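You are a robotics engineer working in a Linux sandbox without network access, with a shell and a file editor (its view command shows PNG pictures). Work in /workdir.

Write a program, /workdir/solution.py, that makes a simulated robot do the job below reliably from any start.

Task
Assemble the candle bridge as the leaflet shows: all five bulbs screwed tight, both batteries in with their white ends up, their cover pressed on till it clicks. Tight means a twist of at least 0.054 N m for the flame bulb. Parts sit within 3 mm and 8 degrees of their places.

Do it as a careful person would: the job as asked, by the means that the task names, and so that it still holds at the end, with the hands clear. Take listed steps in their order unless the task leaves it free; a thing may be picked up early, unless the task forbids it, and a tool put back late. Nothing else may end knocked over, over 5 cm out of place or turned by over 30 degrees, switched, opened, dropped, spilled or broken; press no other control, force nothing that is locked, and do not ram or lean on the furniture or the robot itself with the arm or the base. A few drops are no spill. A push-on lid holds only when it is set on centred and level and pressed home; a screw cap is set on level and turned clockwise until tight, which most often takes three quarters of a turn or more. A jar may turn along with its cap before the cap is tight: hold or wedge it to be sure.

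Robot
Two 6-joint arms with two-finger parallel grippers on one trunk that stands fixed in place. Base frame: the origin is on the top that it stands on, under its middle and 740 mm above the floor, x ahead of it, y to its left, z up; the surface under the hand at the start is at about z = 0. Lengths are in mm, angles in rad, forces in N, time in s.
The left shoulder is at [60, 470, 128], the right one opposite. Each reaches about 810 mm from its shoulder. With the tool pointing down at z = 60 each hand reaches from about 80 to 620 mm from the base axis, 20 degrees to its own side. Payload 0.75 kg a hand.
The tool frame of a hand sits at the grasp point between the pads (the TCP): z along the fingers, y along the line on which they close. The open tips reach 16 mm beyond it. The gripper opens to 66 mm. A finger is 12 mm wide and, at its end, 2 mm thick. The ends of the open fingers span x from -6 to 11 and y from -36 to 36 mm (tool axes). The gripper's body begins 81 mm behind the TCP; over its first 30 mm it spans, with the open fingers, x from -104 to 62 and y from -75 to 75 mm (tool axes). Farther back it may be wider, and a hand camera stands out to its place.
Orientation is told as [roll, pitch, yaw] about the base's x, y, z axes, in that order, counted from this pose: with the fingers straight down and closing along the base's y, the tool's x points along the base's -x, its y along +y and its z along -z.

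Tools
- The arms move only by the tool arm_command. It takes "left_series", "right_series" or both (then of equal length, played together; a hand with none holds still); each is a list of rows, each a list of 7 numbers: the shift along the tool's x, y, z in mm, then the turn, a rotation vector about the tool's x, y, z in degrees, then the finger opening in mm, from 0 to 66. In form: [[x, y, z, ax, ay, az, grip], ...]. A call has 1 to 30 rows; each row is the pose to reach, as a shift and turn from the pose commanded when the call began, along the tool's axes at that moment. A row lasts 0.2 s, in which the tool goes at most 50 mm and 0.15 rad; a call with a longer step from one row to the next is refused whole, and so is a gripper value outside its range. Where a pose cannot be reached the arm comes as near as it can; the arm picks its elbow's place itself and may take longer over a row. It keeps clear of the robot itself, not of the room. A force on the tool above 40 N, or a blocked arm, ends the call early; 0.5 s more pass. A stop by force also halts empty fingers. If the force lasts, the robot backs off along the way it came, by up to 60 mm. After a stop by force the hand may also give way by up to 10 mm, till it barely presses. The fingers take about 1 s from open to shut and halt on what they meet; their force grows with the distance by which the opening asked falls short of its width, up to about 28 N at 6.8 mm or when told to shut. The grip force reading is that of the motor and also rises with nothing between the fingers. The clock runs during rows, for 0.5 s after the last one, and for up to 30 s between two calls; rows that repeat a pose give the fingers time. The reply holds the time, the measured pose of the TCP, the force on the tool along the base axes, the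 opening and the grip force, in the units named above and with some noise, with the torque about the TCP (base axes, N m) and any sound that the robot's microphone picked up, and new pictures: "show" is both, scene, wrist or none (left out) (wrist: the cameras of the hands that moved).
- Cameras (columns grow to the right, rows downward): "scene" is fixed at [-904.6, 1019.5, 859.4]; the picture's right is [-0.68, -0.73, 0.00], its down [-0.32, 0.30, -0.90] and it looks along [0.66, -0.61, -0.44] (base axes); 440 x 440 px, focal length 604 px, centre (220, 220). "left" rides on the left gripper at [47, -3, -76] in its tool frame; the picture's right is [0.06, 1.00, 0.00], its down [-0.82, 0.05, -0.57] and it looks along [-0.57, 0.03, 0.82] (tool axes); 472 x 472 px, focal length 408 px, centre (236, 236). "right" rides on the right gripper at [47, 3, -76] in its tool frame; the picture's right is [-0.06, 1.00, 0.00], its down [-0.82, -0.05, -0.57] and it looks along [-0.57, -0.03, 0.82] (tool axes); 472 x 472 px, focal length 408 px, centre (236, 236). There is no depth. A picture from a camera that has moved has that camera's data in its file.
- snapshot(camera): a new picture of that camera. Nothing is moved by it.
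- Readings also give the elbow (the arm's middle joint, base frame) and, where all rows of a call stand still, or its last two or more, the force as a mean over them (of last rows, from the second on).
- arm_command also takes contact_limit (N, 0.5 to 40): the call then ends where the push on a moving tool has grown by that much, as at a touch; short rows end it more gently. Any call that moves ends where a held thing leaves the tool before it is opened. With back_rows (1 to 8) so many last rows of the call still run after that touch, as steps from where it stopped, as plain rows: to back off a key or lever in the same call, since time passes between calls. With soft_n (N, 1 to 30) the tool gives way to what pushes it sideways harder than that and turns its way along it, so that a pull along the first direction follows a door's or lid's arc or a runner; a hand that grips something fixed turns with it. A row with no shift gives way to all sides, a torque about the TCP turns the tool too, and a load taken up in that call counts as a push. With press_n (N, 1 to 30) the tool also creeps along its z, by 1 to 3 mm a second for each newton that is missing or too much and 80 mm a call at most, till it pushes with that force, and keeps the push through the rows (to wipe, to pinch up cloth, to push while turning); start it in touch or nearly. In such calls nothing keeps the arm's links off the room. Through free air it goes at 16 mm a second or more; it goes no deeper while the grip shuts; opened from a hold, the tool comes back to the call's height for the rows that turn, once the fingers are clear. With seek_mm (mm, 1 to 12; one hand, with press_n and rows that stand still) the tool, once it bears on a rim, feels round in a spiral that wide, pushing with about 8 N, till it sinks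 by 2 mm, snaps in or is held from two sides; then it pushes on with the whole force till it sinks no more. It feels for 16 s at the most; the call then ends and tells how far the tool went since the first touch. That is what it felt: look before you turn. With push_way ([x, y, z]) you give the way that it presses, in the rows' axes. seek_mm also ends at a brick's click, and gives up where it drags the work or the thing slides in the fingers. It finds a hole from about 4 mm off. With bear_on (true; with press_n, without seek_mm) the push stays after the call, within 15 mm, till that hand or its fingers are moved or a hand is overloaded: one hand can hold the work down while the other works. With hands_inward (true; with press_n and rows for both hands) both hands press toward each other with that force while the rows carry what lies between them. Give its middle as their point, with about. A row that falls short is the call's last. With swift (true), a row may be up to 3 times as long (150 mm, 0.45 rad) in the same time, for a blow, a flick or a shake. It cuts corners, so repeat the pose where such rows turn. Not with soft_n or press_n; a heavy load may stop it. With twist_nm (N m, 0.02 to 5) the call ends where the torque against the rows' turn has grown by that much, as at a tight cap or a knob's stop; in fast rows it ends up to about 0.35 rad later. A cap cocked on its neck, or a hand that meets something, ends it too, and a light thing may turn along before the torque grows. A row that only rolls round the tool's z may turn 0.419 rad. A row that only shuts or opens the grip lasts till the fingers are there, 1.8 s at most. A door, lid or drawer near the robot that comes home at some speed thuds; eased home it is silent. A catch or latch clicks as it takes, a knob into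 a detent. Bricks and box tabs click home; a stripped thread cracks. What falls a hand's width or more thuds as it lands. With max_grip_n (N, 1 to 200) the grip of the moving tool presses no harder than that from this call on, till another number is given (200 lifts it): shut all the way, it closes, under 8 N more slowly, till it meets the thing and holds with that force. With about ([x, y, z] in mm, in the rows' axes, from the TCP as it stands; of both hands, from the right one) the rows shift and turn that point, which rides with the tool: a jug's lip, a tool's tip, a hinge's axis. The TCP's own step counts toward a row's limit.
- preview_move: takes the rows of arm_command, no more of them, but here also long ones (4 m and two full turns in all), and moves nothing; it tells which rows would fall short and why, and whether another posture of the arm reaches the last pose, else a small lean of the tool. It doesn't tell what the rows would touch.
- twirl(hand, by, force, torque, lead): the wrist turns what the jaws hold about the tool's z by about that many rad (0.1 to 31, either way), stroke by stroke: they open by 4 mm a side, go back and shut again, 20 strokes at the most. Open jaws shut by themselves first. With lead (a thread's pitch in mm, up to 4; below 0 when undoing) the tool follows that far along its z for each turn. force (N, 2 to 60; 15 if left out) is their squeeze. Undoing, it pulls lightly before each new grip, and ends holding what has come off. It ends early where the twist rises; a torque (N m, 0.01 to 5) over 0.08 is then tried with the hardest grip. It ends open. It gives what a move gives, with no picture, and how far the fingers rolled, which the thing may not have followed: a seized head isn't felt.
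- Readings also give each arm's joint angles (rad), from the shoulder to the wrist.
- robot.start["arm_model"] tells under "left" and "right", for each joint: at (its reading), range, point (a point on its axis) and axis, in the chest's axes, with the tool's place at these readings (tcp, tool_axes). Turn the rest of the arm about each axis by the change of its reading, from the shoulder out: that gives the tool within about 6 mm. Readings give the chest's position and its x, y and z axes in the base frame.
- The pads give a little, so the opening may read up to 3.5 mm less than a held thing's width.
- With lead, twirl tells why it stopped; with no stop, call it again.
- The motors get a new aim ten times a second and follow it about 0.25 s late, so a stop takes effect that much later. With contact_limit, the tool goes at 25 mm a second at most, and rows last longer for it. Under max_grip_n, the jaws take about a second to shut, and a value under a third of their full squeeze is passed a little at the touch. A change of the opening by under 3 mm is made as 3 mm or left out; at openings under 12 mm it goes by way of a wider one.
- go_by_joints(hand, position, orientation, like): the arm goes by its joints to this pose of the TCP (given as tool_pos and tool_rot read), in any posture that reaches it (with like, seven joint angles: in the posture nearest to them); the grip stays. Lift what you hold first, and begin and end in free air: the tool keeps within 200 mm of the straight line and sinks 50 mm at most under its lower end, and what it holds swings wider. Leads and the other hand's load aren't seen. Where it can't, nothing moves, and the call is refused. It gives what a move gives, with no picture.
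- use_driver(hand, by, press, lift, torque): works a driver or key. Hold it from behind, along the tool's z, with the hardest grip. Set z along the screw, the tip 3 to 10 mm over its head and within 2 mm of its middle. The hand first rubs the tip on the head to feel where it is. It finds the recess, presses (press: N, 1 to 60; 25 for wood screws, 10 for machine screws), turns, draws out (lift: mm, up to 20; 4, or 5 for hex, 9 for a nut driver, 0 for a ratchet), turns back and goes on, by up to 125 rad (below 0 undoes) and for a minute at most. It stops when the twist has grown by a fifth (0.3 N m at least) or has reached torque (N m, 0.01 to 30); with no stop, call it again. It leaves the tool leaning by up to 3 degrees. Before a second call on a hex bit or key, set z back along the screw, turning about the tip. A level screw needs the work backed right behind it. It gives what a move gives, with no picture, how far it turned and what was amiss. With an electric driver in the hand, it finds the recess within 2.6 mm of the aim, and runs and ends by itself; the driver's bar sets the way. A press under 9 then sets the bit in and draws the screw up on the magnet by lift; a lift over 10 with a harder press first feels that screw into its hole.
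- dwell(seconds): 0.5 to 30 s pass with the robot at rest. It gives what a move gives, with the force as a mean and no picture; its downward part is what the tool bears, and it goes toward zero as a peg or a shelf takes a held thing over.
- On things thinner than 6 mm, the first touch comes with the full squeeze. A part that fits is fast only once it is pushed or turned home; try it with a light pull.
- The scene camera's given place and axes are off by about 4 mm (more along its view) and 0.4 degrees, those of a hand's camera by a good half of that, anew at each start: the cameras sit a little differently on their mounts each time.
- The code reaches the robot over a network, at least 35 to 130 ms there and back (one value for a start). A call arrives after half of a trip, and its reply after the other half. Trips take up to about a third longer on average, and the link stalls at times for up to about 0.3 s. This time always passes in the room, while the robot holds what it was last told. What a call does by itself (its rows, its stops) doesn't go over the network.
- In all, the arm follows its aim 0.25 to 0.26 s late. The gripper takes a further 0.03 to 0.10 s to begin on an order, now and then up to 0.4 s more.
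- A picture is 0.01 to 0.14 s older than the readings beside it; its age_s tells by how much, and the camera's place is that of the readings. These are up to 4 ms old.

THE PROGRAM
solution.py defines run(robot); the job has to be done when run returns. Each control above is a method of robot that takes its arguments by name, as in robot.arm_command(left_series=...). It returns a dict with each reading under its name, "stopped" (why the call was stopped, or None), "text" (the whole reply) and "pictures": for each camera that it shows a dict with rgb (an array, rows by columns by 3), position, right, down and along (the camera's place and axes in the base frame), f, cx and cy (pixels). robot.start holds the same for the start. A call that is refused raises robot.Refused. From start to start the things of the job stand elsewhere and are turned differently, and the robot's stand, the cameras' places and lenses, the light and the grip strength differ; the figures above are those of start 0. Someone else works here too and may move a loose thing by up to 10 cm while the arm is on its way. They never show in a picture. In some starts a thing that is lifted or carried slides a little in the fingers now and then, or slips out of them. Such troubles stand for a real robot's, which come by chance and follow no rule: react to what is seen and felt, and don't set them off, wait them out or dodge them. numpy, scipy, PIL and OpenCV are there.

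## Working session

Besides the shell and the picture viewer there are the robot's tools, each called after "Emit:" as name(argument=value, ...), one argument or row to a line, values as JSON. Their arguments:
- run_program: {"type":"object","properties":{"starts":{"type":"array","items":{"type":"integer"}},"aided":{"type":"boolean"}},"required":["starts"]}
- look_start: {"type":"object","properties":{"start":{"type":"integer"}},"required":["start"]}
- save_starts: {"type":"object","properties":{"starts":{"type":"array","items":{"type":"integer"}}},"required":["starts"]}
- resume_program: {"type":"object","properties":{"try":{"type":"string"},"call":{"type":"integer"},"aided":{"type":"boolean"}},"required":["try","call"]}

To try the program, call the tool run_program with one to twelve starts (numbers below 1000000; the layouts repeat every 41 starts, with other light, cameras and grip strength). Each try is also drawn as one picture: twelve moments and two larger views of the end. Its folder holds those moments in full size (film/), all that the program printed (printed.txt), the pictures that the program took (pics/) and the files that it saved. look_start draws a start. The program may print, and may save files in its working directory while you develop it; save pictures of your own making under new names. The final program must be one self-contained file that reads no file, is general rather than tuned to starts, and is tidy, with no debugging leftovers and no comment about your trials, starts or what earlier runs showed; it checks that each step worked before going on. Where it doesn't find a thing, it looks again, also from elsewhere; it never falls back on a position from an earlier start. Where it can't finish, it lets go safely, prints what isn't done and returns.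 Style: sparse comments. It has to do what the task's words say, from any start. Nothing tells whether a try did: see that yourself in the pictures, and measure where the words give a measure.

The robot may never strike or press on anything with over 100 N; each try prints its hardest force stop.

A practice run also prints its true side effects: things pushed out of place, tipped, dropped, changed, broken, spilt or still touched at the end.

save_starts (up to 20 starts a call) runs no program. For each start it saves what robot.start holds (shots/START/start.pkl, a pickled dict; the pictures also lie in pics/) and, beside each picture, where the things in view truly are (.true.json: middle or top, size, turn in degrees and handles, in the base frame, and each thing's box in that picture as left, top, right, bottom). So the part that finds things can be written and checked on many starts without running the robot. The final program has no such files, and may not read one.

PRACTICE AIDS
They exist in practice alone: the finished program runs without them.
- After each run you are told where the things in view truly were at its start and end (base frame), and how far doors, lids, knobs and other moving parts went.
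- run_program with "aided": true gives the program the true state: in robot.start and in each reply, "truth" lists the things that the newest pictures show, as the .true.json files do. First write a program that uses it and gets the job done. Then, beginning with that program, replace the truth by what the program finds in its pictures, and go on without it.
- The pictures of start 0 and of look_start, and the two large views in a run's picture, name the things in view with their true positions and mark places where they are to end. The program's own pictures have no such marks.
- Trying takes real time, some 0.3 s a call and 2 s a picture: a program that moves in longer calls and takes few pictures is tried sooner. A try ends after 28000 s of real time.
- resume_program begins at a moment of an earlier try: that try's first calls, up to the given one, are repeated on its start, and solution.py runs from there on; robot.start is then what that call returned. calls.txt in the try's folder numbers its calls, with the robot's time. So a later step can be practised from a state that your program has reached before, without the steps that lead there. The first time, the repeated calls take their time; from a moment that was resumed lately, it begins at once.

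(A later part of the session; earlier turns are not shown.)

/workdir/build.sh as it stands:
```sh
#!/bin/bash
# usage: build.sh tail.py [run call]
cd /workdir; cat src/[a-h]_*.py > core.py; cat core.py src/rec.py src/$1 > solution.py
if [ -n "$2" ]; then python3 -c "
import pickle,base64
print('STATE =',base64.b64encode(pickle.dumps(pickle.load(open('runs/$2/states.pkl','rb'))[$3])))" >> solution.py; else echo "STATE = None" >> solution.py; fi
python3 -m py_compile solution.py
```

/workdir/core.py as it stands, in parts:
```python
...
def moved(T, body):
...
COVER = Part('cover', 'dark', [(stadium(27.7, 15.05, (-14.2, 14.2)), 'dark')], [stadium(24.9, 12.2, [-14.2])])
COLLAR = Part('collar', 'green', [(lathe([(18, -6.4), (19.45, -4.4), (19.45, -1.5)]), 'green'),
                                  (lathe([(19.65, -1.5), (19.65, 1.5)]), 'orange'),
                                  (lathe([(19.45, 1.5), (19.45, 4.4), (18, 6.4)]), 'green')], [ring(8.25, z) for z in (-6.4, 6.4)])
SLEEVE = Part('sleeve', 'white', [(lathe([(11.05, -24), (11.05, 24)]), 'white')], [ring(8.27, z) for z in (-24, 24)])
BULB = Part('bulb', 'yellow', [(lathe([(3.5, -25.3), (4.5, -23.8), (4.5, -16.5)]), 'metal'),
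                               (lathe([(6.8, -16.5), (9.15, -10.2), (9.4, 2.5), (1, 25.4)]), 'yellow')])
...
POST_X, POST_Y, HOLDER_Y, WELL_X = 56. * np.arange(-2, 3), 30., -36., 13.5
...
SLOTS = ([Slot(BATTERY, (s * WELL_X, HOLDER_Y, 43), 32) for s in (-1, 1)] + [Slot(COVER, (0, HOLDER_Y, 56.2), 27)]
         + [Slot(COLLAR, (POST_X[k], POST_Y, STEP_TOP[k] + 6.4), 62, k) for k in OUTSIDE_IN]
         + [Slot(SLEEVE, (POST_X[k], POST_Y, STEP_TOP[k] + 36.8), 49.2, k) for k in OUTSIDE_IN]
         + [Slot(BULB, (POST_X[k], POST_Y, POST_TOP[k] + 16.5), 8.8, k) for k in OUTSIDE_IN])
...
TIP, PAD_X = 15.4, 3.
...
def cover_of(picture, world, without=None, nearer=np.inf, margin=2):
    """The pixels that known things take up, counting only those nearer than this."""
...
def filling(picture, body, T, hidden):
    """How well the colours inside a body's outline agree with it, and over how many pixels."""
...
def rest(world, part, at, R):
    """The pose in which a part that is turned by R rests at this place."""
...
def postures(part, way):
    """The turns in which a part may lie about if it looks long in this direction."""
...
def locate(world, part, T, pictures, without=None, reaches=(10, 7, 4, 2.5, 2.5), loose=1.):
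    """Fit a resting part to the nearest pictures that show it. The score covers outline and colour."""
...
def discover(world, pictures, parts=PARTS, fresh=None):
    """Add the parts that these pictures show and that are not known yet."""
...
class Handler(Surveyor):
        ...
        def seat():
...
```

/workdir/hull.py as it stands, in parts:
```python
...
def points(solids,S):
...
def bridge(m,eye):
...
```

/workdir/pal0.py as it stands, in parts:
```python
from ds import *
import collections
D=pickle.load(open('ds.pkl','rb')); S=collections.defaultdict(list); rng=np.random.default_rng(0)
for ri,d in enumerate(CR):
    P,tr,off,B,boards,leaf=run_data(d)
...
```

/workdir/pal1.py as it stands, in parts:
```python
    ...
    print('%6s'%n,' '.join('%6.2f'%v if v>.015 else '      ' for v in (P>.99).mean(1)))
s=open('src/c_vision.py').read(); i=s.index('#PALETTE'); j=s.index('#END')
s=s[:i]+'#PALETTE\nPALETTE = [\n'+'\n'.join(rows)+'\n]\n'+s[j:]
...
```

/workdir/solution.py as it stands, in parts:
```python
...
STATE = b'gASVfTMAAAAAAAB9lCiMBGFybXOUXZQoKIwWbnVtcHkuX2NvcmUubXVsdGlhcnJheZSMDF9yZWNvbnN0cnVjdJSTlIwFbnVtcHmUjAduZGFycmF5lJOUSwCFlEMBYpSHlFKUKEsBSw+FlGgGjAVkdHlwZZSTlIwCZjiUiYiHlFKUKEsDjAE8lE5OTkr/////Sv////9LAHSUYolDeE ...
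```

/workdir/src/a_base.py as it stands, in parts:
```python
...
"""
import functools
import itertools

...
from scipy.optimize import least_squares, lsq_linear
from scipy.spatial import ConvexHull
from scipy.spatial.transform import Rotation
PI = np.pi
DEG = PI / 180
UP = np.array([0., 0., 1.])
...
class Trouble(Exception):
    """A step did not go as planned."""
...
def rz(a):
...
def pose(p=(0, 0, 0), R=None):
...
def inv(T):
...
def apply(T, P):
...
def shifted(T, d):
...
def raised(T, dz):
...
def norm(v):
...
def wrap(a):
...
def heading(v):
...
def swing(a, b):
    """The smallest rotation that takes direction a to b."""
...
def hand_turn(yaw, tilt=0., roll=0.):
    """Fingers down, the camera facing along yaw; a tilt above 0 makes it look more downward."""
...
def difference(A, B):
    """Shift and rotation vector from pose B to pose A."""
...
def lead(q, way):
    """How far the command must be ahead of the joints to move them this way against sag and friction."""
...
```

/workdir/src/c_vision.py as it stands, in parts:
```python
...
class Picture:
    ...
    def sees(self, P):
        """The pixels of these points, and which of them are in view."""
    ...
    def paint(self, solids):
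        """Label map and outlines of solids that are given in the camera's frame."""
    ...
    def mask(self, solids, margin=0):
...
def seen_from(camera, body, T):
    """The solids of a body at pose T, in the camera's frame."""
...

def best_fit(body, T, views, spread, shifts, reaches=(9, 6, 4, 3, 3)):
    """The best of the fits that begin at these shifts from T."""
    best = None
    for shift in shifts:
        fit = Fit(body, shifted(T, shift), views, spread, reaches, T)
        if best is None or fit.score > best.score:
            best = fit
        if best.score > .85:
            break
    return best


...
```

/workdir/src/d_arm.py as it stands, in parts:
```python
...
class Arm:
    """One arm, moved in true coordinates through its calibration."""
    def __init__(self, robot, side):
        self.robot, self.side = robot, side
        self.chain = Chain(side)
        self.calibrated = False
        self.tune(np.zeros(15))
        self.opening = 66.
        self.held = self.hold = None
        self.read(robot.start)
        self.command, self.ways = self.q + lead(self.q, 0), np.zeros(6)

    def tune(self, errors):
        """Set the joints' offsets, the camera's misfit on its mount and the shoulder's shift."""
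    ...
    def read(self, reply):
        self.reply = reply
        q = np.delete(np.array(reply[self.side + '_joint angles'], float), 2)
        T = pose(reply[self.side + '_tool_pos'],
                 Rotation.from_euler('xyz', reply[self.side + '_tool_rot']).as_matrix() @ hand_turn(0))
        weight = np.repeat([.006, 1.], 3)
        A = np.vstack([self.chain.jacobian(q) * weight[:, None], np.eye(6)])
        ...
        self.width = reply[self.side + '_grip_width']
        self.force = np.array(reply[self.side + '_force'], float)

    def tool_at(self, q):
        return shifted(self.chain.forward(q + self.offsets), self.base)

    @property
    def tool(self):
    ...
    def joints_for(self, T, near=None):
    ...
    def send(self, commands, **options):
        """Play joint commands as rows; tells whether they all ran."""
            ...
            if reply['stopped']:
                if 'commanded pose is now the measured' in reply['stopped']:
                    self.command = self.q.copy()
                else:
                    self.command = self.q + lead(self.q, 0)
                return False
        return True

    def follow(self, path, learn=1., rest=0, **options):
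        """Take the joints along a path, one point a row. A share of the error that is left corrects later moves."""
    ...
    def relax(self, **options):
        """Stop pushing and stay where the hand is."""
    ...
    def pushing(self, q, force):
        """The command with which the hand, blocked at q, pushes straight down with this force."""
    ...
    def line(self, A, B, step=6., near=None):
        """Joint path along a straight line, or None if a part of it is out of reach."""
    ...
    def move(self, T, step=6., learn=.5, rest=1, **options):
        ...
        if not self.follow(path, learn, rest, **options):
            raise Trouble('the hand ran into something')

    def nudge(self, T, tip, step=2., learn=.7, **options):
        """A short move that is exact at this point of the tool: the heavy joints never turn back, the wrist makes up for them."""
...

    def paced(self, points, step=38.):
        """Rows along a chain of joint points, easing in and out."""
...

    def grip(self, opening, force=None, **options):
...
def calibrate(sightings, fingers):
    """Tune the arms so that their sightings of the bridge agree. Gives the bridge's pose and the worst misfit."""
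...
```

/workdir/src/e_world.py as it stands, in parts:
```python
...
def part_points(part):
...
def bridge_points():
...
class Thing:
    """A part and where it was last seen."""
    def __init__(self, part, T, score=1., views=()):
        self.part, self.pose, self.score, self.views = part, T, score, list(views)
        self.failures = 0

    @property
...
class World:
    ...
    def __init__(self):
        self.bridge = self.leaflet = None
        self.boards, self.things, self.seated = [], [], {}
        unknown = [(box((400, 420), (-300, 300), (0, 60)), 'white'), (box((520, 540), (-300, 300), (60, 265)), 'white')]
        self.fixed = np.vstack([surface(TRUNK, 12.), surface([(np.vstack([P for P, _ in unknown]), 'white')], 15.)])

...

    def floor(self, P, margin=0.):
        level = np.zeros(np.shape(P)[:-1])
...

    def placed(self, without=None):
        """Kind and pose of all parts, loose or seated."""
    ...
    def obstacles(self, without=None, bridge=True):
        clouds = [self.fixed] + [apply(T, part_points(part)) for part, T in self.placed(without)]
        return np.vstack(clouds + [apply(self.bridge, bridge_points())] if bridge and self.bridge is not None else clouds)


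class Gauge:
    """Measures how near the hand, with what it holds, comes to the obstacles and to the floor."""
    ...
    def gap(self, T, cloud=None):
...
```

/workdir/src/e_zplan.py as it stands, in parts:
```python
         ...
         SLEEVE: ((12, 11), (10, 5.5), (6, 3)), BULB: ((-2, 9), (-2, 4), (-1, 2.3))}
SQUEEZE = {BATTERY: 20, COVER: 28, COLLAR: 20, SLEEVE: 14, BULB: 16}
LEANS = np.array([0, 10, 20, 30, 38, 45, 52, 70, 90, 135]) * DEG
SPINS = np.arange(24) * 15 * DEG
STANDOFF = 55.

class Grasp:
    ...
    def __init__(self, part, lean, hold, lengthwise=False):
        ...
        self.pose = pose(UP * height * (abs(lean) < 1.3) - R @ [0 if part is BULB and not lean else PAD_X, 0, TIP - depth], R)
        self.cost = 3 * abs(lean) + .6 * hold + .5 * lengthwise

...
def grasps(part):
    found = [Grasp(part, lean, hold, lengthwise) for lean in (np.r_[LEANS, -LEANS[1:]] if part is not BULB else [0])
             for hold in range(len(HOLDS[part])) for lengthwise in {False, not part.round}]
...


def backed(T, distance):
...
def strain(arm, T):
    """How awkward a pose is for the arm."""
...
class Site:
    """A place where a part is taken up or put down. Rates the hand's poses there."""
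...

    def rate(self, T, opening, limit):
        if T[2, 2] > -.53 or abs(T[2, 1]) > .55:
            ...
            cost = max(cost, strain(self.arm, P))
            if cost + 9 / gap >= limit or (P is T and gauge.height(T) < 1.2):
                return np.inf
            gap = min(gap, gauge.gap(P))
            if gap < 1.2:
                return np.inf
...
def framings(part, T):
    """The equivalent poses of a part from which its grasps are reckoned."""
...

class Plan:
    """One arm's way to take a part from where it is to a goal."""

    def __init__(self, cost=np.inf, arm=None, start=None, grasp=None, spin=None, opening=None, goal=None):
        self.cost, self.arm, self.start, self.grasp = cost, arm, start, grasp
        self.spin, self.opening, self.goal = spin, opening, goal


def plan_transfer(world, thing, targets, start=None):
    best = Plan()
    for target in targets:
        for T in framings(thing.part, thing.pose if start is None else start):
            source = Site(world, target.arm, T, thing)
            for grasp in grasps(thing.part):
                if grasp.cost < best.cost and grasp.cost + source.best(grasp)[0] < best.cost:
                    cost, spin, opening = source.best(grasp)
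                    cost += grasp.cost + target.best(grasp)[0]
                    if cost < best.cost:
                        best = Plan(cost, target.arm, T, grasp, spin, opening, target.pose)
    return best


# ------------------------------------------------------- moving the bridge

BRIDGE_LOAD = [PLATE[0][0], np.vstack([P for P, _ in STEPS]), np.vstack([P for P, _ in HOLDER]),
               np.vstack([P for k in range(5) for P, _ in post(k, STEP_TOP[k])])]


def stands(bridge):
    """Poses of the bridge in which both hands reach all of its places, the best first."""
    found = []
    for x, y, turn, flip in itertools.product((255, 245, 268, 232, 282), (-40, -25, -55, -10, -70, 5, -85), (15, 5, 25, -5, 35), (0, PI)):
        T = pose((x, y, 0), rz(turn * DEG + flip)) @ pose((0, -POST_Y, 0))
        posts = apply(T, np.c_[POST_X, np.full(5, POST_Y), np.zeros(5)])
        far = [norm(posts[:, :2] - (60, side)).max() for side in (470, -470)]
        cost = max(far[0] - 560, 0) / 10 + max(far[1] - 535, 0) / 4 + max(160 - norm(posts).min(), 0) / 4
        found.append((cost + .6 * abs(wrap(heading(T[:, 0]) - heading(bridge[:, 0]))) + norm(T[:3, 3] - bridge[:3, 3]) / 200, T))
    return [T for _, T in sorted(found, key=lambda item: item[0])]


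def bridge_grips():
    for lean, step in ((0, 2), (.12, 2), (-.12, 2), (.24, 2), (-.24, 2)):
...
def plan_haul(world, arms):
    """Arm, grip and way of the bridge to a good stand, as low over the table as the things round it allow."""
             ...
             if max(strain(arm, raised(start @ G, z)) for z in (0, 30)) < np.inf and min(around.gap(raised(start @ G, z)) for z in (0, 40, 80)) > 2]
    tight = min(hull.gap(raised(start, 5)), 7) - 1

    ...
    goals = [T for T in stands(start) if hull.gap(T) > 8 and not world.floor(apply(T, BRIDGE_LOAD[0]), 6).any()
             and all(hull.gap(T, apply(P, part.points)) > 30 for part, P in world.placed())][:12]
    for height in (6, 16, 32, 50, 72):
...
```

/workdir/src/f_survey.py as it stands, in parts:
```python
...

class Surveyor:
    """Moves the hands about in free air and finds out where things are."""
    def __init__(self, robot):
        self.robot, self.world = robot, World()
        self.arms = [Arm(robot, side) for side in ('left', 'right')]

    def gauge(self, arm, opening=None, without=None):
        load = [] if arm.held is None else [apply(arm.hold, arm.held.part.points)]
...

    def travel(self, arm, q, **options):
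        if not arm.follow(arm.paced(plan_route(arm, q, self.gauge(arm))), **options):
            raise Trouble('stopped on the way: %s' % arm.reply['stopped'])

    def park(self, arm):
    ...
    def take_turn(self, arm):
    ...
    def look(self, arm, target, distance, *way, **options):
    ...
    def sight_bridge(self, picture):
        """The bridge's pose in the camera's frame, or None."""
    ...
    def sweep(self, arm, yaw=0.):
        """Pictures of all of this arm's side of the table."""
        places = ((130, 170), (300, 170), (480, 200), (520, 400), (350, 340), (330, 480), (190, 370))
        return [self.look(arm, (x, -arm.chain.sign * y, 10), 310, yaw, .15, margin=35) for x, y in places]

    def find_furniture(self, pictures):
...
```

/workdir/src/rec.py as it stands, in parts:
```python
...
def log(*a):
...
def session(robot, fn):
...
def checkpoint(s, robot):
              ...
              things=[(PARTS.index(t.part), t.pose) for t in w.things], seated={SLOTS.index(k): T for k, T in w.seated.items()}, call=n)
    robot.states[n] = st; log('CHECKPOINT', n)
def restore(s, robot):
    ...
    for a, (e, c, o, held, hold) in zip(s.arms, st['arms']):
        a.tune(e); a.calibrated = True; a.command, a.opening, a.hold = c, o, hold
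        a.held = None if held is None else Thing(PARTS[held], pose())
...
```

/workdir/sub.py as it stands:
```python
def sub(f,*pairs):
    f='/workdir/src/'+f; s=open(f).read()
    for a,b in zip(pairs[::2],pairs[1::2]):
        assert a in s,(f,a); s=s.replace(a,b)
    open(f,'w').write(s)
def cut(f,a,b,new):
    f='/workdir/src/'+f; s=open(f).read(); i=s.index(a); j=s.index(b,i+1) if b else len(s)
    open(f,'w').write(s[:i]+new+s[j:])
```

```bash
cd /workdir; python3 - <<'E'
from sub import *
sub('a_base.py','import functools\n','import collections\nimport functools\n')
sub('d_arm.py',
"""                if 'commanded pose is now the measured' in reply['stopped']:
                    self.command = self.q.copy()
                else:
                    self.command = self.q + lead(self.q, 0)
                return False
""","""                log('STOP', self.side, reply['stopped'], self.force)
                self.command = self.q + lead(self.q, 0)
                return False
""",
"""        self.force = np.array(reply[self.side + '_force'], float)
""","""        self.force = np.array(reply[self.side + '_force'], float)
        self.twist = reply[self.side + '_ft_torque'][2]
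        if reply.get('heard'):
            log('HEARD', reply['heard'])
""",
"raise Trouble('the hand ran into something')\n\n    def nudge","raise Trouble(self.reply['stopped'])\n\n    def nudge",
"raise Trouble('the hand ran into something')\n        self.command","raise Trouble(self.reply['stopped'])\n        self.command",
"""    def paced(self""","""    def roll(self, turn, **options):
        \"\"\"Turn the last joint alone; above 0 is clockwise, seen from behind the hand.\"\"\"
        n = int(abs(turn) / .35) + 1
        if not self.send([self.command + np.eye(6)[5] * self.chain.sign * turn * k / n for k in range(1, n + 1)], **options):
            raise Trouble(self.reply['stopped'])

    def paced(self""")
sub('e_world.py',"        self.failures = 0\n","        self.failed = collections.Counter()\n",
"""        clouds = [self.fixed] + [apply(T, part_points(part)) for part, T in self.placed(without)]
        return np.vstack(clouds + [apply(self.bridge, bridge_points())] if bridge and self.bridge is not None else clouds)
""","""        clouds = [self.fixed] + [apply(thing.pose, part_points(thing.part)) for thing in self.things if thing is not without]
        if bridge and self.bridge is not None:
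            clouds += [apply(self.bridge @ T, part_points(slot.part)) for slot, T in self.seated.items() if slot is not without]
            clouds.append(apply(self.bridge, bridge_points()))
        return np.vstack(clouds)
""")
sub('e_zplan.py',"for lean in (np.r_[LEANS, -LEANS[1:]] if part is not BULB else [0])","for lean in np.r_[LEANS, -LEANS[1:]]",
"SLEEVE: 14, BULB: 16}","SLEEVE: 14, BULB: 22}",
"self.cost = 3 * abs(lean) + .6 * hold + .5 * lengthwise","self.cost = 3 * abs(lean) + .6 * hold + .5 * lengthwise + 4 * (part is BULB and lean != 0)")
cut('e_zplan.py','class Plan:','# ------------------------------------------------------- moving the bridge','''class Plan:
    """One arm's way to take a part from where it is to a target site."""

    def __init__(self, cost=np.inf, thing=None, start=None, grasp=None, spin=None, opening=None, target=None):
        self.cost, self.thing, self.start, self.grasp = cost, thing, start, grasp
        self.spin, self.opening, self.target = spin, opening, target


def sources(world, thing, arms, T):
    return [Site(world, arm, framed, thing) for arm in arms for framed in framings(thing.part, T)]


def plan_transfer(thing, origins, targets, limit=np.inf):
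    """The cheapest plan from one of these sites to one of those, or None."""
    best = Plan(limit)
    for source, target in itertools.product(origins, targets):
        for grasp in grasps(thing.part) if source.arm is target.arm else ():
            cost = grasp.cost + 1.5 * thing.failed[source.arm, grasp]
            if cost < best.cost and cost + source.best(grasp)[0] < best.cost:
                rating, spin, opening = source.best(grasp)
                cost += rating + target.best(grasp)[0]
                if cost < best.cost:
                    best = Plan(cost, thing, source.pose, grasp, spin, opening, target)
    return best if best.target else None


def free_spots(world, thing, arm):
    """Level places with room round them, the handiest for this arm first."""
    cloud = world.obstacles(thing)
    spots = np.array(list(itertools.product(np.arange(90., 520, 15), np.arange(-500., 501, 15), [0])))
    spots = spots[world.floor(spots, 32) == world.floor(spots, -32)]
    room = cKDTree(cloud[cloud[:, 2] < 120, :2]).query(spots[:, :2])[0]
    reach = norm(spots[:, :2] - arm.chain.shoulder[:2])
    cost = abs(reach - 370) / 40 + 300 / room + 9 * (room < 42)
    chosen = []
    for k in np.argsort(cost):
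        if room[k] > 34 and len(chosen) < 5 and all(norm(spots[k] - spot) > 90 for spot in chosen):
            chosen.append(spots[k])
    return chosen


def resting_sites(world, thing, arm):
    """Sites at which this arm could put the part down, spot by spot."""
    part = thing.part
    for spot in free_spots(world, thing, arm):
        radial = heading(spot - arm.chain.shoulder)
        turns = [R for way in np.arange(4) * PI / 4 for R in postures(part, radial + way)
                 if R[2, 2] > -.5 and (R[2, 2] < .5 or (part is not BULB and not (part.round and way)))]
        yield [Site(world, arm, rest(world, part, spot, R), thing, 25) for R in turns if part is not COLLAR or R[2, 2] > .5]


def plan_staging(world, thing, arms, targets):
    """A plan to put the part down so that it can be taken to a target from there, or None."""
    best, total = None, np.inf
    for arm in arms:
        origins = sources(world, thing, [arm], thing.pose)
        if any(origin.best(grasp)[0] < np.inf for grasp in grasps(thing.part) for origin in origins):
            for sites in resting_sites(world, thing, arm):
                for site in sites:
                    first = plan_transfer(thing, origins, [site], total)
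                    second = first and plan_transfer(thing, sources(world, thing, arms, site.pose), targets, total - first.cost)
                    if second:
                        best, total = first, first.cost + second.cost
                if best:
                    return best
    return None


def plan_strokes(world, arm, slot):
    """The tool's pose upright over a bulb at the start of a stroke, the stroke's length, and the arm's strain."""
    at = apply(world.bridge, slot.pose[:3, 3]) + UP * 6.5
    q = arm.joints_for(pose(at, hand_turn(heading(at - arm.chain.shoulder))))
    if q is None:
        return None, 0, np.inf
    gauge = Gauge(world, world.obstacles(slot), BULB_OPENING)
    poses = [arm.tool_at(np.r_[q[:5], arm.chain.sign * roll]) for roll in np.arange(-2.7, 2.71, .15)]
    runs = [list(run) for free, run in itertools.groupby(poses, lambda T: gauge.gap(T) > 1.5) if free]
    run = max(runs, key=len, default=[])
    if len(run) < 8:
        return None, 0, np.inf
    return run[0], .15 * (len(run) - 1), strain(arm, arm.tool_at(q))


''')
sub('e_zplan.py',"STANDOFF = 55.","STANDOFF, BULB_OPENING = 55., 32.")
sub('a_base.py',"import ConvexHull","import ConvexHull, cKDTree")
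cut('e_zplan.py','def stands(bridge)','def bridge_grips','''def awkwardness(bridge):
    """How hard it is for the hands to reach all places of a bridge that stands like this."""
    posts = apply(bridge, np.c_[POST_X, np.full(5, POST_Y), np.zeros(5)])
    far = [norm(posts[:, :2] - (60, side)).max() for side in (470, -470)]
    return max(far[0] - 560, 0) / 10 + max(far[1] - 530, 0) / 4 + max(160 - norm(posts).min(), 0) / 4


def stands(bridge):
    """Poses to which the bridge may be moved, the best first."""
    def cost(T):
        return awkwardness(T) + .6 * abs(wrap(heading(T[:, 0]) - heading(bridge[:, 0]))) + norm(T[:3, 3] - bridge[:3, 3]) / 200

    choices = itertools.product((255, 245, 268, 232, 282), (-40, -25, -55, -10, -70, 5, -85), (15, 5, 25, -5, 35), (0, PI))
    return sorted((pose((x, y, 0), rz(turn * DEG + flip)) @ pose((0, -POST_Y, 0)) for x, y, turn, flip in choices), key=cost)


''')
sub('e_zplan.py',"for part, P in world.placed())][:12]","for part, P in loose)][:12]",
"    tight = min(hull","    loose = [(thing.part, thing.pose) for thing in world.things]\n    tight = min(hull")
sub('f_survey.py',"""            raise Trouble('stopped on the way: %s' % arm.reply['stopped'])""","""            raise Trouble(arm.reply['stopped'])""",
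"""    def travel(self, arm, q, **options):
""","""    def travel(self, arm, q, **options):
        if q is None:
            raise Trouble('out of reach')
""")
E
cat > src/g_handle.py <<'E'
# ---------------------------------------------------------------- handling

TIGHT = .115
TRIES = (0, 0), (0, 0), (1, 0), (-1, 0), (0, 1), (0, -1)


def tool_for(arm, goal, wish):
    """The tool's pose, near the wished turn, that brings the held part to its goal."""
    R = wish @ arm.hold[:3, :3]
    R = swing(R[:, 2], goal[:3, 2]) @ R
    if not arm.held.part.round:
        R = goal[:3, :3] @ rz(PI * (R[:, 0] @ goal[:3, 0] < 0))
    return pose(goal[:3, 3], R) @ inv(arm.hold)


def load_mask(picture):
    arm = picture.arm
    return picture.mask([] if arm.held is None else moved(inv(arm.mount) @ arm.hold, arm.held.part.solids), 5)


class Handler(Surveyor):
    """Picks parts up, puts them down and fixes them."""

    def check(self, picture):
        """Forget the things that this picture no longer shows, and add the new ones."""
        world = self.world
        for thing in list(world.things):
            if picture.sees(apply(thing.pose, thing.part.points[::7]))[1].mean() > .7:
                hidden = cover_of(picture, world, thing, norm(picture.camera[:3, 3] - thing.at))
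                total, count = filling(picture, thing.part.body, thing.pose, hidden)
                if count > 300 and total < .3 * count:
                    log('  gone', thing.part.name, thing.at, total / count)
                    world.lose(thing)
        known = len(world.things)
        discover(world, self.recent + [picture], fresh=[picture])
        for thing in world.things[known:]:
            log('  new', thing.part.name, thing.at, thing.pose[2, 2], thing.score)

    def refit_bridge(self, picture):
        """Update the bridge's pose from a near view."""
        world = self.world
        view = (picture, picture.camera, picture.hidden | load_mask(picture))
        flat = pose(world.bridge[:3, 3] * [1, 1, 0], rz(heading(world.bridge[:, 0])))
        shifts = [(0, 0, 0)] + [(x, y, 0) for x, y in ((7, 0), (-7, 0), (0, 7), (0, -7))]
        fit = best_fit(world.body, flat, [view], [6, 6, .5, .002, .002, .05], shifts, (16, 12, 8, 5, 3, 3), .58)
        log('    bridge %.2f' % fit.score, fit.count, difference(fit.pose, world.bridge) * [1, 1, 1, 57, 57, 57])
        if fit.score < .45 or fit.count < 60:
            world.bridge_lost = True
            raise Trouble('the bridge is not where it was')
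        world.bridge = fit.pose

    def refit(self, arm):
        """Update the poses of the part in the hand and of the bridge."""
        picture = arm.picture()
        self.refit_load(picture)
        self.refit_bridge(picture)

    @staticmethod
    def refit_load(picture):
        arm = picture.arm
        if arm.width < 8:
            raise Trouble('the part has slipped out')
        shifts = [(0, 0, 0), (-1.5, 0, -1), (1.5, 0, 1), (0, 0, 4), (-4, 0, 0), (4, 0, 0), (0, 0, -4), (0, 0, 9)]
        fit = best_fit(arm.held.part.body, arm.hold, [(picture, arm.mount, picture.hidden)], [3, .7, 2, .02, .1, .02], shifts)
        log('    load %.2f' % fit.score, fit.count, difference(fit.pose, arm.hold) * [1, 1, 1, 57, 57, 57])
        if fit.score < .3:
            raise Trouble('the part has shifted in the hand')
        arm.hold = fit.pose

    def pick(self, plan):
        arm, world, thing = plan.target.arm, self.world, plan.thing
        part, G = thing.part, plan.grasp.at(plan.spin)
        thing.pose = plan.start
        thing.failed[arm, plan.grasp] += 1
        self.take_turn(arm)
        arm.opening = 66.
        self.travel(arm, arm.joints_for(backed(thing.pose @ G, STANDOFF)), rest=1, show='wrist')
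        picture = arm.picture()
        self.check(picture)
        fit = locate(world, part, thing.pose, [picture], thing)
        log('  pick', part.name, arm.side, thing.at, 'up %.2f' % thing.pose[2, 2], 'lean %.0f' % (plan.grasp.lean / DEG), 'cost', plan.cost, 'score', fit.score, fit.count, difference(fit.pose, thing.pose) * [1, 1, 1, 57, 57, 57])
        if thing not in world.things or fit.score < .4:
            world.lose(thing)
            raise Trouble('the %s is not where it was' % part.name)
        thing.pose = fit.pose
        T = thing.pose @ G
        if Site(world, arm, thing.pose, thing).rate(T, plan.opening, np.inf, 0) == np.inf:
            raise Trouble('the %s has to be taken another way' % part.name)
        arm.opening = plan.opening
        for distance in (26, 13):
            arm.move(backed(T, distance), 2.5 + distance / 4)
        for distance in (6, 0, 0, 0):
            error = arm.nudge(backed(T, distance), (0, 0, TIP))
            if not distance and error[2] < 1.2:
                break
        log('    at', error * [1, 1, 1, 57, 57, 57])
        arm.grip(0, SQUEEZE[part])
        arm.hold = inv(arm.tool) @ thing.pose
        arm.hold[1, 3] = 0
        log('    grip', arm.width, arm.reply[arm.side + '_finger_force'])
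        if abs(arm.width + 1.2 - plan.grasp.width) > 3:
            world.lose(thing)
            raise Trouble('the %s was missed' % part.name)
        arm.held, arm.grasp = thing, plan.grasp
        world.things.remove(thing)
        arm.move(raised(arm.tool, 25), 5, 0, 0)

    def release(self, arm, rise=35):
        arm.relax()
        arm.grip(min(arm.width + 7.5, 66))
        arm.held = None
        arm.move(raised(arm.tool, rise), 6, show='wrist')

    def lay_down(self, site):
        arm, thing = site.arm, site.arm.held
        wish = (site.pose @ arm.grasp.at(site.best(arm.grasp)[1]))[:3, :3]
        log('  lay down', site.pose[:3, 3], site.pose[:3, 2])
        self.travel(arm, arm.joints_for(raised(tool_for(arm, site.pose, wish), 25)), rest=1, show='wrist')
        with contextlib.suppress(Trouble):
            self.refit_load(arm.picture())
        T = tool_for(arm, site.pose, wish)
        arm.move(raised(T, 9), 4)
        arm.nudge(raised(T, -2.5), arm.hold[:3, 3], learn=0)
        self.world.things.append(Thing(thing.part, site.pose))
        self.release(arm)

    def insert(self, arm, slot):
        """Bring the held part down into its slot. Gives the tool's pose at which it sits."""
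        world, tip = self.world, (0, 0, -slot.part.half)
        spin = Site(world, arm, world.bridge @ slot.pose, None, slot.entry + 10).best(arm.grasp)[1]
        if spin is None:
            raise Trouble('the hand cannot get at the place')
        wish = world.bridge @ slot.pose @ arm.grasp.at(spin)
        if slot.part is BULB and not arm.grasp.lean:
            start = plan_strokes(world, arm, slot)[0]
            wish = wish if start is None else start

        def over(height):
            return raised(tool_for(arm, world.bridge @ slot.pose, wish[:3, :3]), height)

        high = next((h for h in (42, 34, 26) if strain(arm, over(slot.entry + h)) < strain(arm, over(slot.entry)) + 1), 20)
        self.travel(arm, arm.joints_for(over(slot.entry + high)), rest=1, show='wrist')
        self.refit(arm)
        for aside in TRIES:
            arm.move(over(slot.entry + 16), 5, .7, show='wrist')
            self.refit(arm)
            T = shifted(over(0), np.r_[aside, 0])
            for height in (10, 5):
                error = arm.nudge(raised(T, slot.entry + height), apply(arm.hold, tip))
                log('    down', height, error * [1, 1, 1, 57, 57, 57])
            for depth in (4.5, 8):
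                error = arm.nudge(raised(T, slot.entry - depth), apply(arm.hold, tip), learn=0)
                log('    down', -depth, error * [1, 1, 1, 57, 57, 57], arm.force)
                if depth - error[2] > (2.4 if slot.part is BULB else 4):
                    if slot.part is not BULB or self.start_thread(arm, slot):
                        return T
                    break
            log('    STALLED')
            arm.move(raised(arm.tool, 28), 5, 0)
        raise Trouble('the %s does not go in' % slot.part.name)

    def lower(self, arm, slot, T):
        """Follow the part down to its seat."""
        for height in (slot.entry / 2, -3):
            arm.move(raised(T, height), 4, 0)
            log('    down', height, difference(arm.tool, raised(T, height)) * [1, 1, 1, 57, 57, 57], arm.force)
        if arm.tool[2, 3] - T[2, 3] > slot.entry - 10:
            raise Trouble('the %s is stuck' % slot.part.name)

    def press(self, arm):
        """Push harder and harder till the cover clicks."""
        q = arm.q
        for force in range(10, 43, 4):
            done = arm.send([arm.pushing(q, force)] * 3)
            log('    press', force, arm.tool[2, 3], arm.force)
            if 'snap' in (arm.reply.get('heard') or ''):
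                return
            if not done:
                break
        raise Trouble('the cover did not click')

    def start_thread(self, arm, slot):
        """Tells whether the held bulb is in its socket; if the hand is upright, it gives the bulb its first turn."""
        if not arm.grasp.lean and norm(arm.hold[:2, 3]) < 1.6 and arm.hold[2, 2] < -np.cos(2.5 * DEG):
            arm.send([arm.pushing(arm.q, 2)])
            arm.roll(min(plan_strokes(self.world, arm, slot)[1], 3.2))
        self.refit(arm)
        T = inv(self.world.bridge @ slot.pose) @ arm.tool @ arm.hold
        log('    thread', T[:3, 3], T[:2, 2] / DEG)
        return T[2, 3] < 6.6 and norm(apply(T, (0, 0, -BULB.half))[:2]) < 2

    def screw(self, arm, slot):
        """Turn the bulb stroke by stroke till the fingers slip on it under a twist well above the one asked for."""
        world, twists = self.world, []
        if plan_strokes(world, arm, slot)[2] == np.inf:
            arm = min(self.arms, key=lambda other: plan_strokes(world, other, slot)[2])
        self.take_turn(arm)
        for _ in range(14):
            T, length, _ = plan_strokes(world, arm, slot)
            if T is None:
                raise Trouble('no hand can turn the bulb')
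            arm.opening = BULB_OPENING
            if norm(difference(arm.tool, T)[:2]) > 5 or arm.tool[2, 2] > -.997:
                self.travel(arm, arm.joints_for(raised(T, 38)), rest=1, show='wrist')
                self.refit_bridge(arm.picture())
                arm.move(raised(plan_strokes(world, arm, slot)[0], 10), 5)
            arm.roll(arm.chain.sign * (arm.joints_for(T)[5] - arm.q[5]), show='wrist')
            self.refit_bridge(arm.picture())
            T = pose(apply(world.bridge, slot.pose[:3, 3]) + UP * 6.5, T[:3, :3])
            for _ in range(4):
                error = difference(arm.tool, T)
                if norm(error[:2]) < 1 and abs(error[2]) < 2.5:
                    break
                if error[2] < -2.5 or norm(error[:2]) > 3 or norm(error[3:5]) > 1.5 * DEG:
                    arm.move(raised(T, 10), 3)
                arm.nudge(T, (0, 0, 5))
            arm.grip(0, SQUEEZE[BULB])
            if abs(arm.width - 17.4) > 2:
                raise Trouble('the bulb was missed')
            arm.send([arm.pushing(arm.q, 0)])
            twists, z0 = [0.] * 4, difference(arm.tool, T)
            while length > .1 and np.mean(twists[-4:]) < TIGHT:
                turn = min(length, 1.4 if twists[-1] < .085 else .2)
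                arm.roll(turn)
                twists.append(arm.twist)
                length -= turn
            log('    stroke', z0[:3], difference(arm.tool, T)[:3], np.array(twists[4:]), length, arm.width)
            arm.grip(BULB_OPENING)
            if np.mean(twists[-4:]) >= TIGHT:
                arm.move(raised(arm.tool, 38), 6, show='wrist')
                return arm
        raise Trouble('the bulb does not get tight')

    def height_of(self, slot, picture):
        """How far above its seat the slot's part is seen to be, or None if it is not seen there."""
        world, part, camera = self.world, slot.part, picture.camera
        T = world.bridge @ slot.pose
        solids = seen_from(camera, world.body, world.bridge)
        names = np.array(['any'] + [name for _, name in solids])[picture.paint(solids)[0]]
        covered = picture.mask(moved(inv(camera) @ T, part.solids)) & ~np.isin(names, ['hole'] + [name for _, name in part.solids])
        hidden = picture.hidden | (cv2.dilate(np.uint8(covered), np.ones((5, 5), np.uint8)) > 0)
        fit = best_fit(part.body, T, [(picture, camera, hidden)], [.6, .6, 6, .02, .02, .02], [UP * z for z in (0, 5, 12)], enough=.7)
        total, count = filling(picture, part.body, fit.pose, hidden)
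        log('    seen', part.name, '%.2f' % fit.score, fit.count, count, '%.2f' % (total / max(count, 1)), difference(fit.pose, T) * [1, 1, 1, 57, 57, 57])
        return fit.pose[2, 3] - T[2, 3] if fit.score > .3 and total > .5 * count else None

    def haul(self):
        """Move the bridge to where both hands reach all of it."""
        world = self.world
        arm, G, path, goal = plan_haul(world, self.arms)
        log('haul', arm.side, world.bridge[:2, 3], heading(world.bridge[:, 0]) / DEG, '->', goal[:2, 3], heading(goal[:, 0]) / DEG, 'height', path[-1][2, 3], awkwardness(world.bridge), awkwardness(goal))
        self.take_turn(arm)
        arm.opening = 66.
        before = world.bridge
        self.travel(arm, arm.joints_for(raised(before @ G, 85)), rest=1, show='wrist')
        self.refit_bridge(arm.picture())
        if norm(difference(world.bridge, before) * [1, 1, 1, 0, 0, 150]) > 8:
            raise Trouble('the bridge has been moved')
        arm.move(raised(world.bridge @ G, 28), 8, show='wrist')
        self.refit_bridge(arm.picture())
        T = world.bridge @ G
        arm.move(raised(T, 12), 5)
        arm.move(T, 4)
        arm.grip(0, 200)
        log('    grip', arm.width)
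        if abs(arm.width - 51.5) > 3:
            raise Trouble('the bridge was missed')
        G, world.bridge_lost = inv(world.bridge) @ arm.tool, True
        joints = [arm.joints_for(P @ G) for P in path]
        if not arm.follow([q for q in joints if q is not None], 0):
            raise Trouble(arm.reply['stopped'])
        log('    carried', difference(arm.tool, path[-1] @ G), arm.width)
        arm.move(raised(goal @ G, -1), 3, 0)
        arm.grip(66)
        world.bridge, world.bridge_lost = goal, False
        arm.move(raised(arm.tool, 88), 10, show='wrist')
        self.refit_bridge(arm.picture())


E
cat > src/h_build.py <<'E'
# ----------------------------------------------------------------- the job

class Builder(Handler):
    """Works through the leaflet and copes with what goes wrong."""

    def survey(self):
        pictures = self.calibrate()
        for arm in self.arms[::-1]:
            pictures += self.sweep(arm)
        self.find_furniture(pictures)
        discover(self.world, pictures)
        for thing in self.world.things:
            log('thing', thing.part.name, thing.at, 'up %.2f' % thing.pose[2, 2], thing.score)

    def nearest_arm(self, place):
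        return self.arms[int(place[1] < 0)]

    def scan(self, place, distance=310, yaw=0., tilt=.3):
        with contextlib.suppress(Trouble):
            picture = self.look(self.nearest_arm(place), (place[0], place[1], 10), distance, yaw, tilt, margin=30)
            self.check(picture)
            self.recent = self.recent[-3:] + [picture]

    def follow_leads(self):
        """Look round the places where parts went missing."""
        world = self.world
        while world.leads:
            part, place = world.leads.pop()
            log('lead', part.name, place)
            self.recent = []
            for yaw, distance in ((0, 310), (1.2, 340), (-1.2, 340), (.4, 420)):
                if world.missing(part):
                    self.scan(place, distance, yaw)
        self.recent = []

    def search(self, part):
        """Look over the whole table till one more part of this kind is known."""
        missing, yaw = self.world.missing(part), (.7, -.7, 0, 1.4, -1.4)[self.searches % 5]
        self.searches += 1
        log('search', part.name, yaw)
        sides = (1, -1) if part in (COLLAR, SLEEVE) else (-1, 1)
        for side, (x, y) in itertools.product(sides, SWEEP + ((40, 260), (110, 40), (280, 30), (430, 40), (600, 300))):
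            if self.world.missing(part) >= missing:
                self.scan((x, side * y), 310, yaw * side, .2)
        self.recent = []

    def find_bridge(self):
        world = self.world
        for yaw, arm in itertools.product((0, 1, -1), self.arms[::-1]):
            picture = self.look(arm, apply(world.bridge, (0, 0, 50)), 360, yaw, .15, margin=40)
            seen = self.sight_bridge(picture)
            if seen is not None:
                T = picture.camera @ seen
                world.bridge, world.bridge_lost = pose(T[:3, 3] * [1, 1, 0], rz(heading(T[:, 0]))), False
                log('bridge found', T[:3, 3], heading(T[:, 0]) / DEG)
                return
        raise Trouble('the bridge was not found')

    def withdraw(self, arm):
        """Take the hand up into free air; what it still holds is put down in a free place."""
        world = self.world
        if arm.held is not None and abs(arm.width + 1.2 - arm.grasp.width) > 5:
            world.leads.append((arm.held.part, arm.tool[:3, 3]))
            arm.held = None
        if arm.held is None and arm.opening < arm.width:
            arm.relax()
            arm.grip(min(arm.width + 10, 66))
        for rise in (90, 60, 40, 20):
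            if arm.tool[2, 3] < 200 and arm.line(arm.tool, raised(arm.tool, rise)):
                arm.move(raised(arm.tool, rise), 8)
                break
        if arm.held is not None:
            for sites in resting_sites(world, arm.held, arm):
                site = min(sites, key=lambda s: s.best(arm.grasp)[0])
                if site.best(arm.grasp)[0] < np.inf:
                    return self.lay_down(site)
            raise Trouble('there is no place to put the part down')

    def tidy_up(self):
        """Bring the hands and the knowledge of the table back in order."""
        for arm in self.arms:
            self.withdraw(arm)
        if self.world.bridge_lost:
            self.find_bridge()
        self.follow_leads()

    def choose(self, slot):
        """A plan that fills the slot, or else one that prepares for it."""
        world = self.world
        targets = [Site(world, arm, world.bridge @ slot.pose, None, slot.entry + 10) for arm in self.arms]
        things, best = [thing for thing in world.things if thing.part is slot.part], None
        for thing in things:
            best = plan_transfer(thing, sources(world, thing, self.arms, thing.pose), targets, best.cost if best else np.inf) or best
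        if best:
            return best, True
        for thing in things:
            plan = plan_staging(world, thing, self.arms, targets)
            if plan:
                return plan, False
        if not things or world.missing(slot.part):
            self.search(slot.part)
        else:
            world.lose(things[0])
        raise Trouble('no %s can be taken' % slot.part.name)

    def fit(self, slot):
        """Take one step toward filling the slot; tells whether it is done."""
        world, part, arm = self.world, slot.part, self.arms[1]
        if slot not in world.seated:
            plan, direct = self.choose(slot)
            arm = plan.target.arm
            self.pick(plan)
            if not direct:
                self.lay_down(plan.target)
                return False
            T = self.insert(arm, slot)
            if part is not BULB:
                self.lower(arm, slot, T)
            if part is COVER:
                self.press(arm)
            world.seated[slot] = slot.pose
            self.release(arm, 35 * (part is not BULB or arm.grasp.lean != 0))
        if part is BULB:
            arm = self.screw(arm, slot)
        picture = arm.picture()
        self.refit_bridge(picture)
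        self.height_of(slot, picture)
        return True

    def persist(self, step, tries):
        """Repeat a step till it tells that it is done, putting things in order after each mishap."""
        trouble = None
        for _ in range(tries):
            try:
                if trouble:
                    self.tidy_up()
                trouble = None
                if step() is not False:
                    return
            except Trouble as error:
                log('TROUBLE', error, _tb.extract_tb(error.__traceback__)[-1].name)
                trouble = error
        raise trouble or Trouble('no headway')

    def assemble(self):
        world = self.world
        if world.bridge is None:
            self.survey()
            checkpoint(self, self.robot)
        if awkwardness(world.bridge) > 2 and not world.seated:
            with contextlib.suppress(Trouble):
                self.persist(self.haul, 4)
        for slot in SLOTS:
            if slot not in world.seated:
                checkpoint(self, self.robot)
                log('SLOT', SLOTS.index(slot), slot.part.name)
                self.persist(lambda: self.fit(slot), 12)
        for arm in self.arms:
            self.park(arm)
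E
cat > src/x_all.py <<'E'
def run(robot): session(robot, job)
def job(robot):
    s = Builder(robot)
    if STATE: restore(s, robot)
    s.assemble()
E
python3 - <<'E'
from sub import *
sub('a_base.py','import collections\n','import collections\nimport contextlib\n')
sub('c_vision.py','reaches=(9, 6, 4, 3, 3)):','reaches=(9, 6, 4, 3, 3), enough=.85):','best.score > .85','best.score > enough')
sub('d_arm.py','self.held = self.hold = None','self.held = self.hold = self.grasp = None')
sub('e_world.py',"        self.boards, self.things, self.seated = [], [], {}\n","        self.boards, self.things, self.seated = [], [], {}\n        self.leads, self.bridge_lost = [], False\n",
"    def floor(self",'''    def lose(self, thing):
        if thing in self.things:
            self.things.remove(thing)
            self.leads.append((thing.part, thing.at))

    def missing(self, part):
        return max(sum(slot.part is part for slot in SLOTS) - sum(kind is part for kind, _ in self.placed()), 0)

    def floor(self''')
sub('e_zplan.py','def rate(self, T, opening, limit):','def rate(self, T, opening, limit, least=1.2):','gauge.height(T) < 1.2)','gauge.height(T) < 2 * least - 1.2)','if gap < 1.2:','if gap <= least:')
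sub('f_survey.py',"""        places = ((130, 170), (300, 170), (480, 200), (520, 400), (350, 340), (330, 480), (190, 370))
""","","for x, y in places]","for x, y in SWEEP]",
"class Surveyor:","SWEEP = (130, 170), (300, 170), (480, 200), (520, 400), (350, 340), (330, 480), (190, 370)\n\n\nclass Surveyor:",
"        self.arms = [Arm(robot, side) for side in ('left', 'right')]\n","        self.arms = [Arm(robot, side) for side in ('left', 'right')]\n        self.recent, self.searches = [], 0\n")
sub('rec.py',"robot.states[n] = st; log('CHECKPOINT', n)","robot.states[n] = st; log('CHECKPOINT', n)",
"        a.tune(e); a.calibrated = True;","        a.tune(e); a.calibrated = True; a.ways = np.ones(6);")
E
./build.sh x_all.py 018_start4 58; grep -n "pushing" src/d_arm.py
```

```text
103:        """Stop pushing and stay where the hand is."""
106:    def pushing(self, q, force):
```

```bash
cd /workdir; python3 - <<'E'
from sub import *
sub('g_handle.py','arm.pushing(arm.q, 0)','arm.pushing(arm.q, 1.5)',"""        arm.move(raised(arm.tool, rise), 6, show='wrist')

    def lay""","""        if rise:
            arm.move(raised(arm.tool, rise), 6, show='wrist')

    def lay""")
E
./build.sh x_all.py 018_start4 58
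```

```text
(no output)
```

Emit:
resume_program(
  try="018_start4",
  call=58,
  aided=true,
)

```text
start 4: the program ran to its end; ended at 1189 s after 557 calls; force stops 0; side effects: none; picture: runs/024_start4/film.png
truly, at the start (base frame, mm): candle bridge middle [334.0, 12.0, 64.0], turned 165.0 degrees; candle sleeve middle [469.0, 336.0, 32.0], turned 21.0 degrees; candle collar middle [268.0, 207.0, 15.0], turned -12.0 degrees; candle sleeve middle [349.0, 466.0, 11.0], turned -2.0 degrees; candle collar middle [217.0, 277.0, 11.0], turned -14.0 degrees; candle sleeve middle [415.0, 417.0, 32.0], turned 44.0 degrees; candle collar middle [527.0, 340.0, 15.0], turned 127.0 degrees; candle sleeve middle [402.0, 369.0, 32.0], turned -124.0 degrees; candle collar middle [354.0, 223.0, 15.0], turned -167.0 degrees; candle sleeve middle [499.0, 277.0, 32.0], turned -63.0 degrees; battery middle [500.0, -371.0, 33.0], turned 151.0 degrees; battery middle [403.0, -201.0, 33.0], turned -114.0 degrees; flame bulb middle [202.0, -253.0, 26.0], turned -26.0 degrees; flame bulb middle [242.0, -221.0, 34.0], turned 58.0 degrees; flame bulb middle [222.0, -372.0, 26.0], turned -157.0 degrees; flame bulb middle [383.0, -376.0, 34.0], turned 77.0 degrees
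truly, at the end (base frame, mm): candle bridge middle [240.0, -26.0, 64.0], turned -167.0 degrees; candle collar middle [246.0, -56.0, 73.0], turned 43.0 degrees; candle sleeve middle [301.0, -42.0, 85.0], turned -74.0 degrees; candle collar middle [137.0, -82.0, 37.0], turned 153.0 degrees; candle sleeve middle [247.0, -55.0, 103.0], turned 147.0 degrees; candle collar middle [192.0, -68.0, 55.0], turned -161.0 degrees; candle sleeve middle [137.0, -81.0, 67.0], turned 36.0 degrees; candle collar middle [302.0, -43.0, 55.0], turned 144.0 degrees; candle sleeve middle [192.0, -68.0, 85.0], turned -53.0 degrees; candle collar middle [355.0, -30.0, 37.0], turned -72.0 degrees; candle sleeve middle [356.0, -30.0, 67.0], turned -99.0 degrees; flame bulb middle [192.0, -68.0, 127.0], turned -43.0 degrees; flame bulb middle [138.0, -81.0, 109.0], turned -47.0 degrees; flame bulb middle [247.0, -56.0, 145.0], turned -144.0 degrees; flame bulb middle [356.0, -30.0, 109.0], turned 76.0 degrees; flame bulb middle [301.0, -43.0, 127.0], turned 123.0 degrees
```

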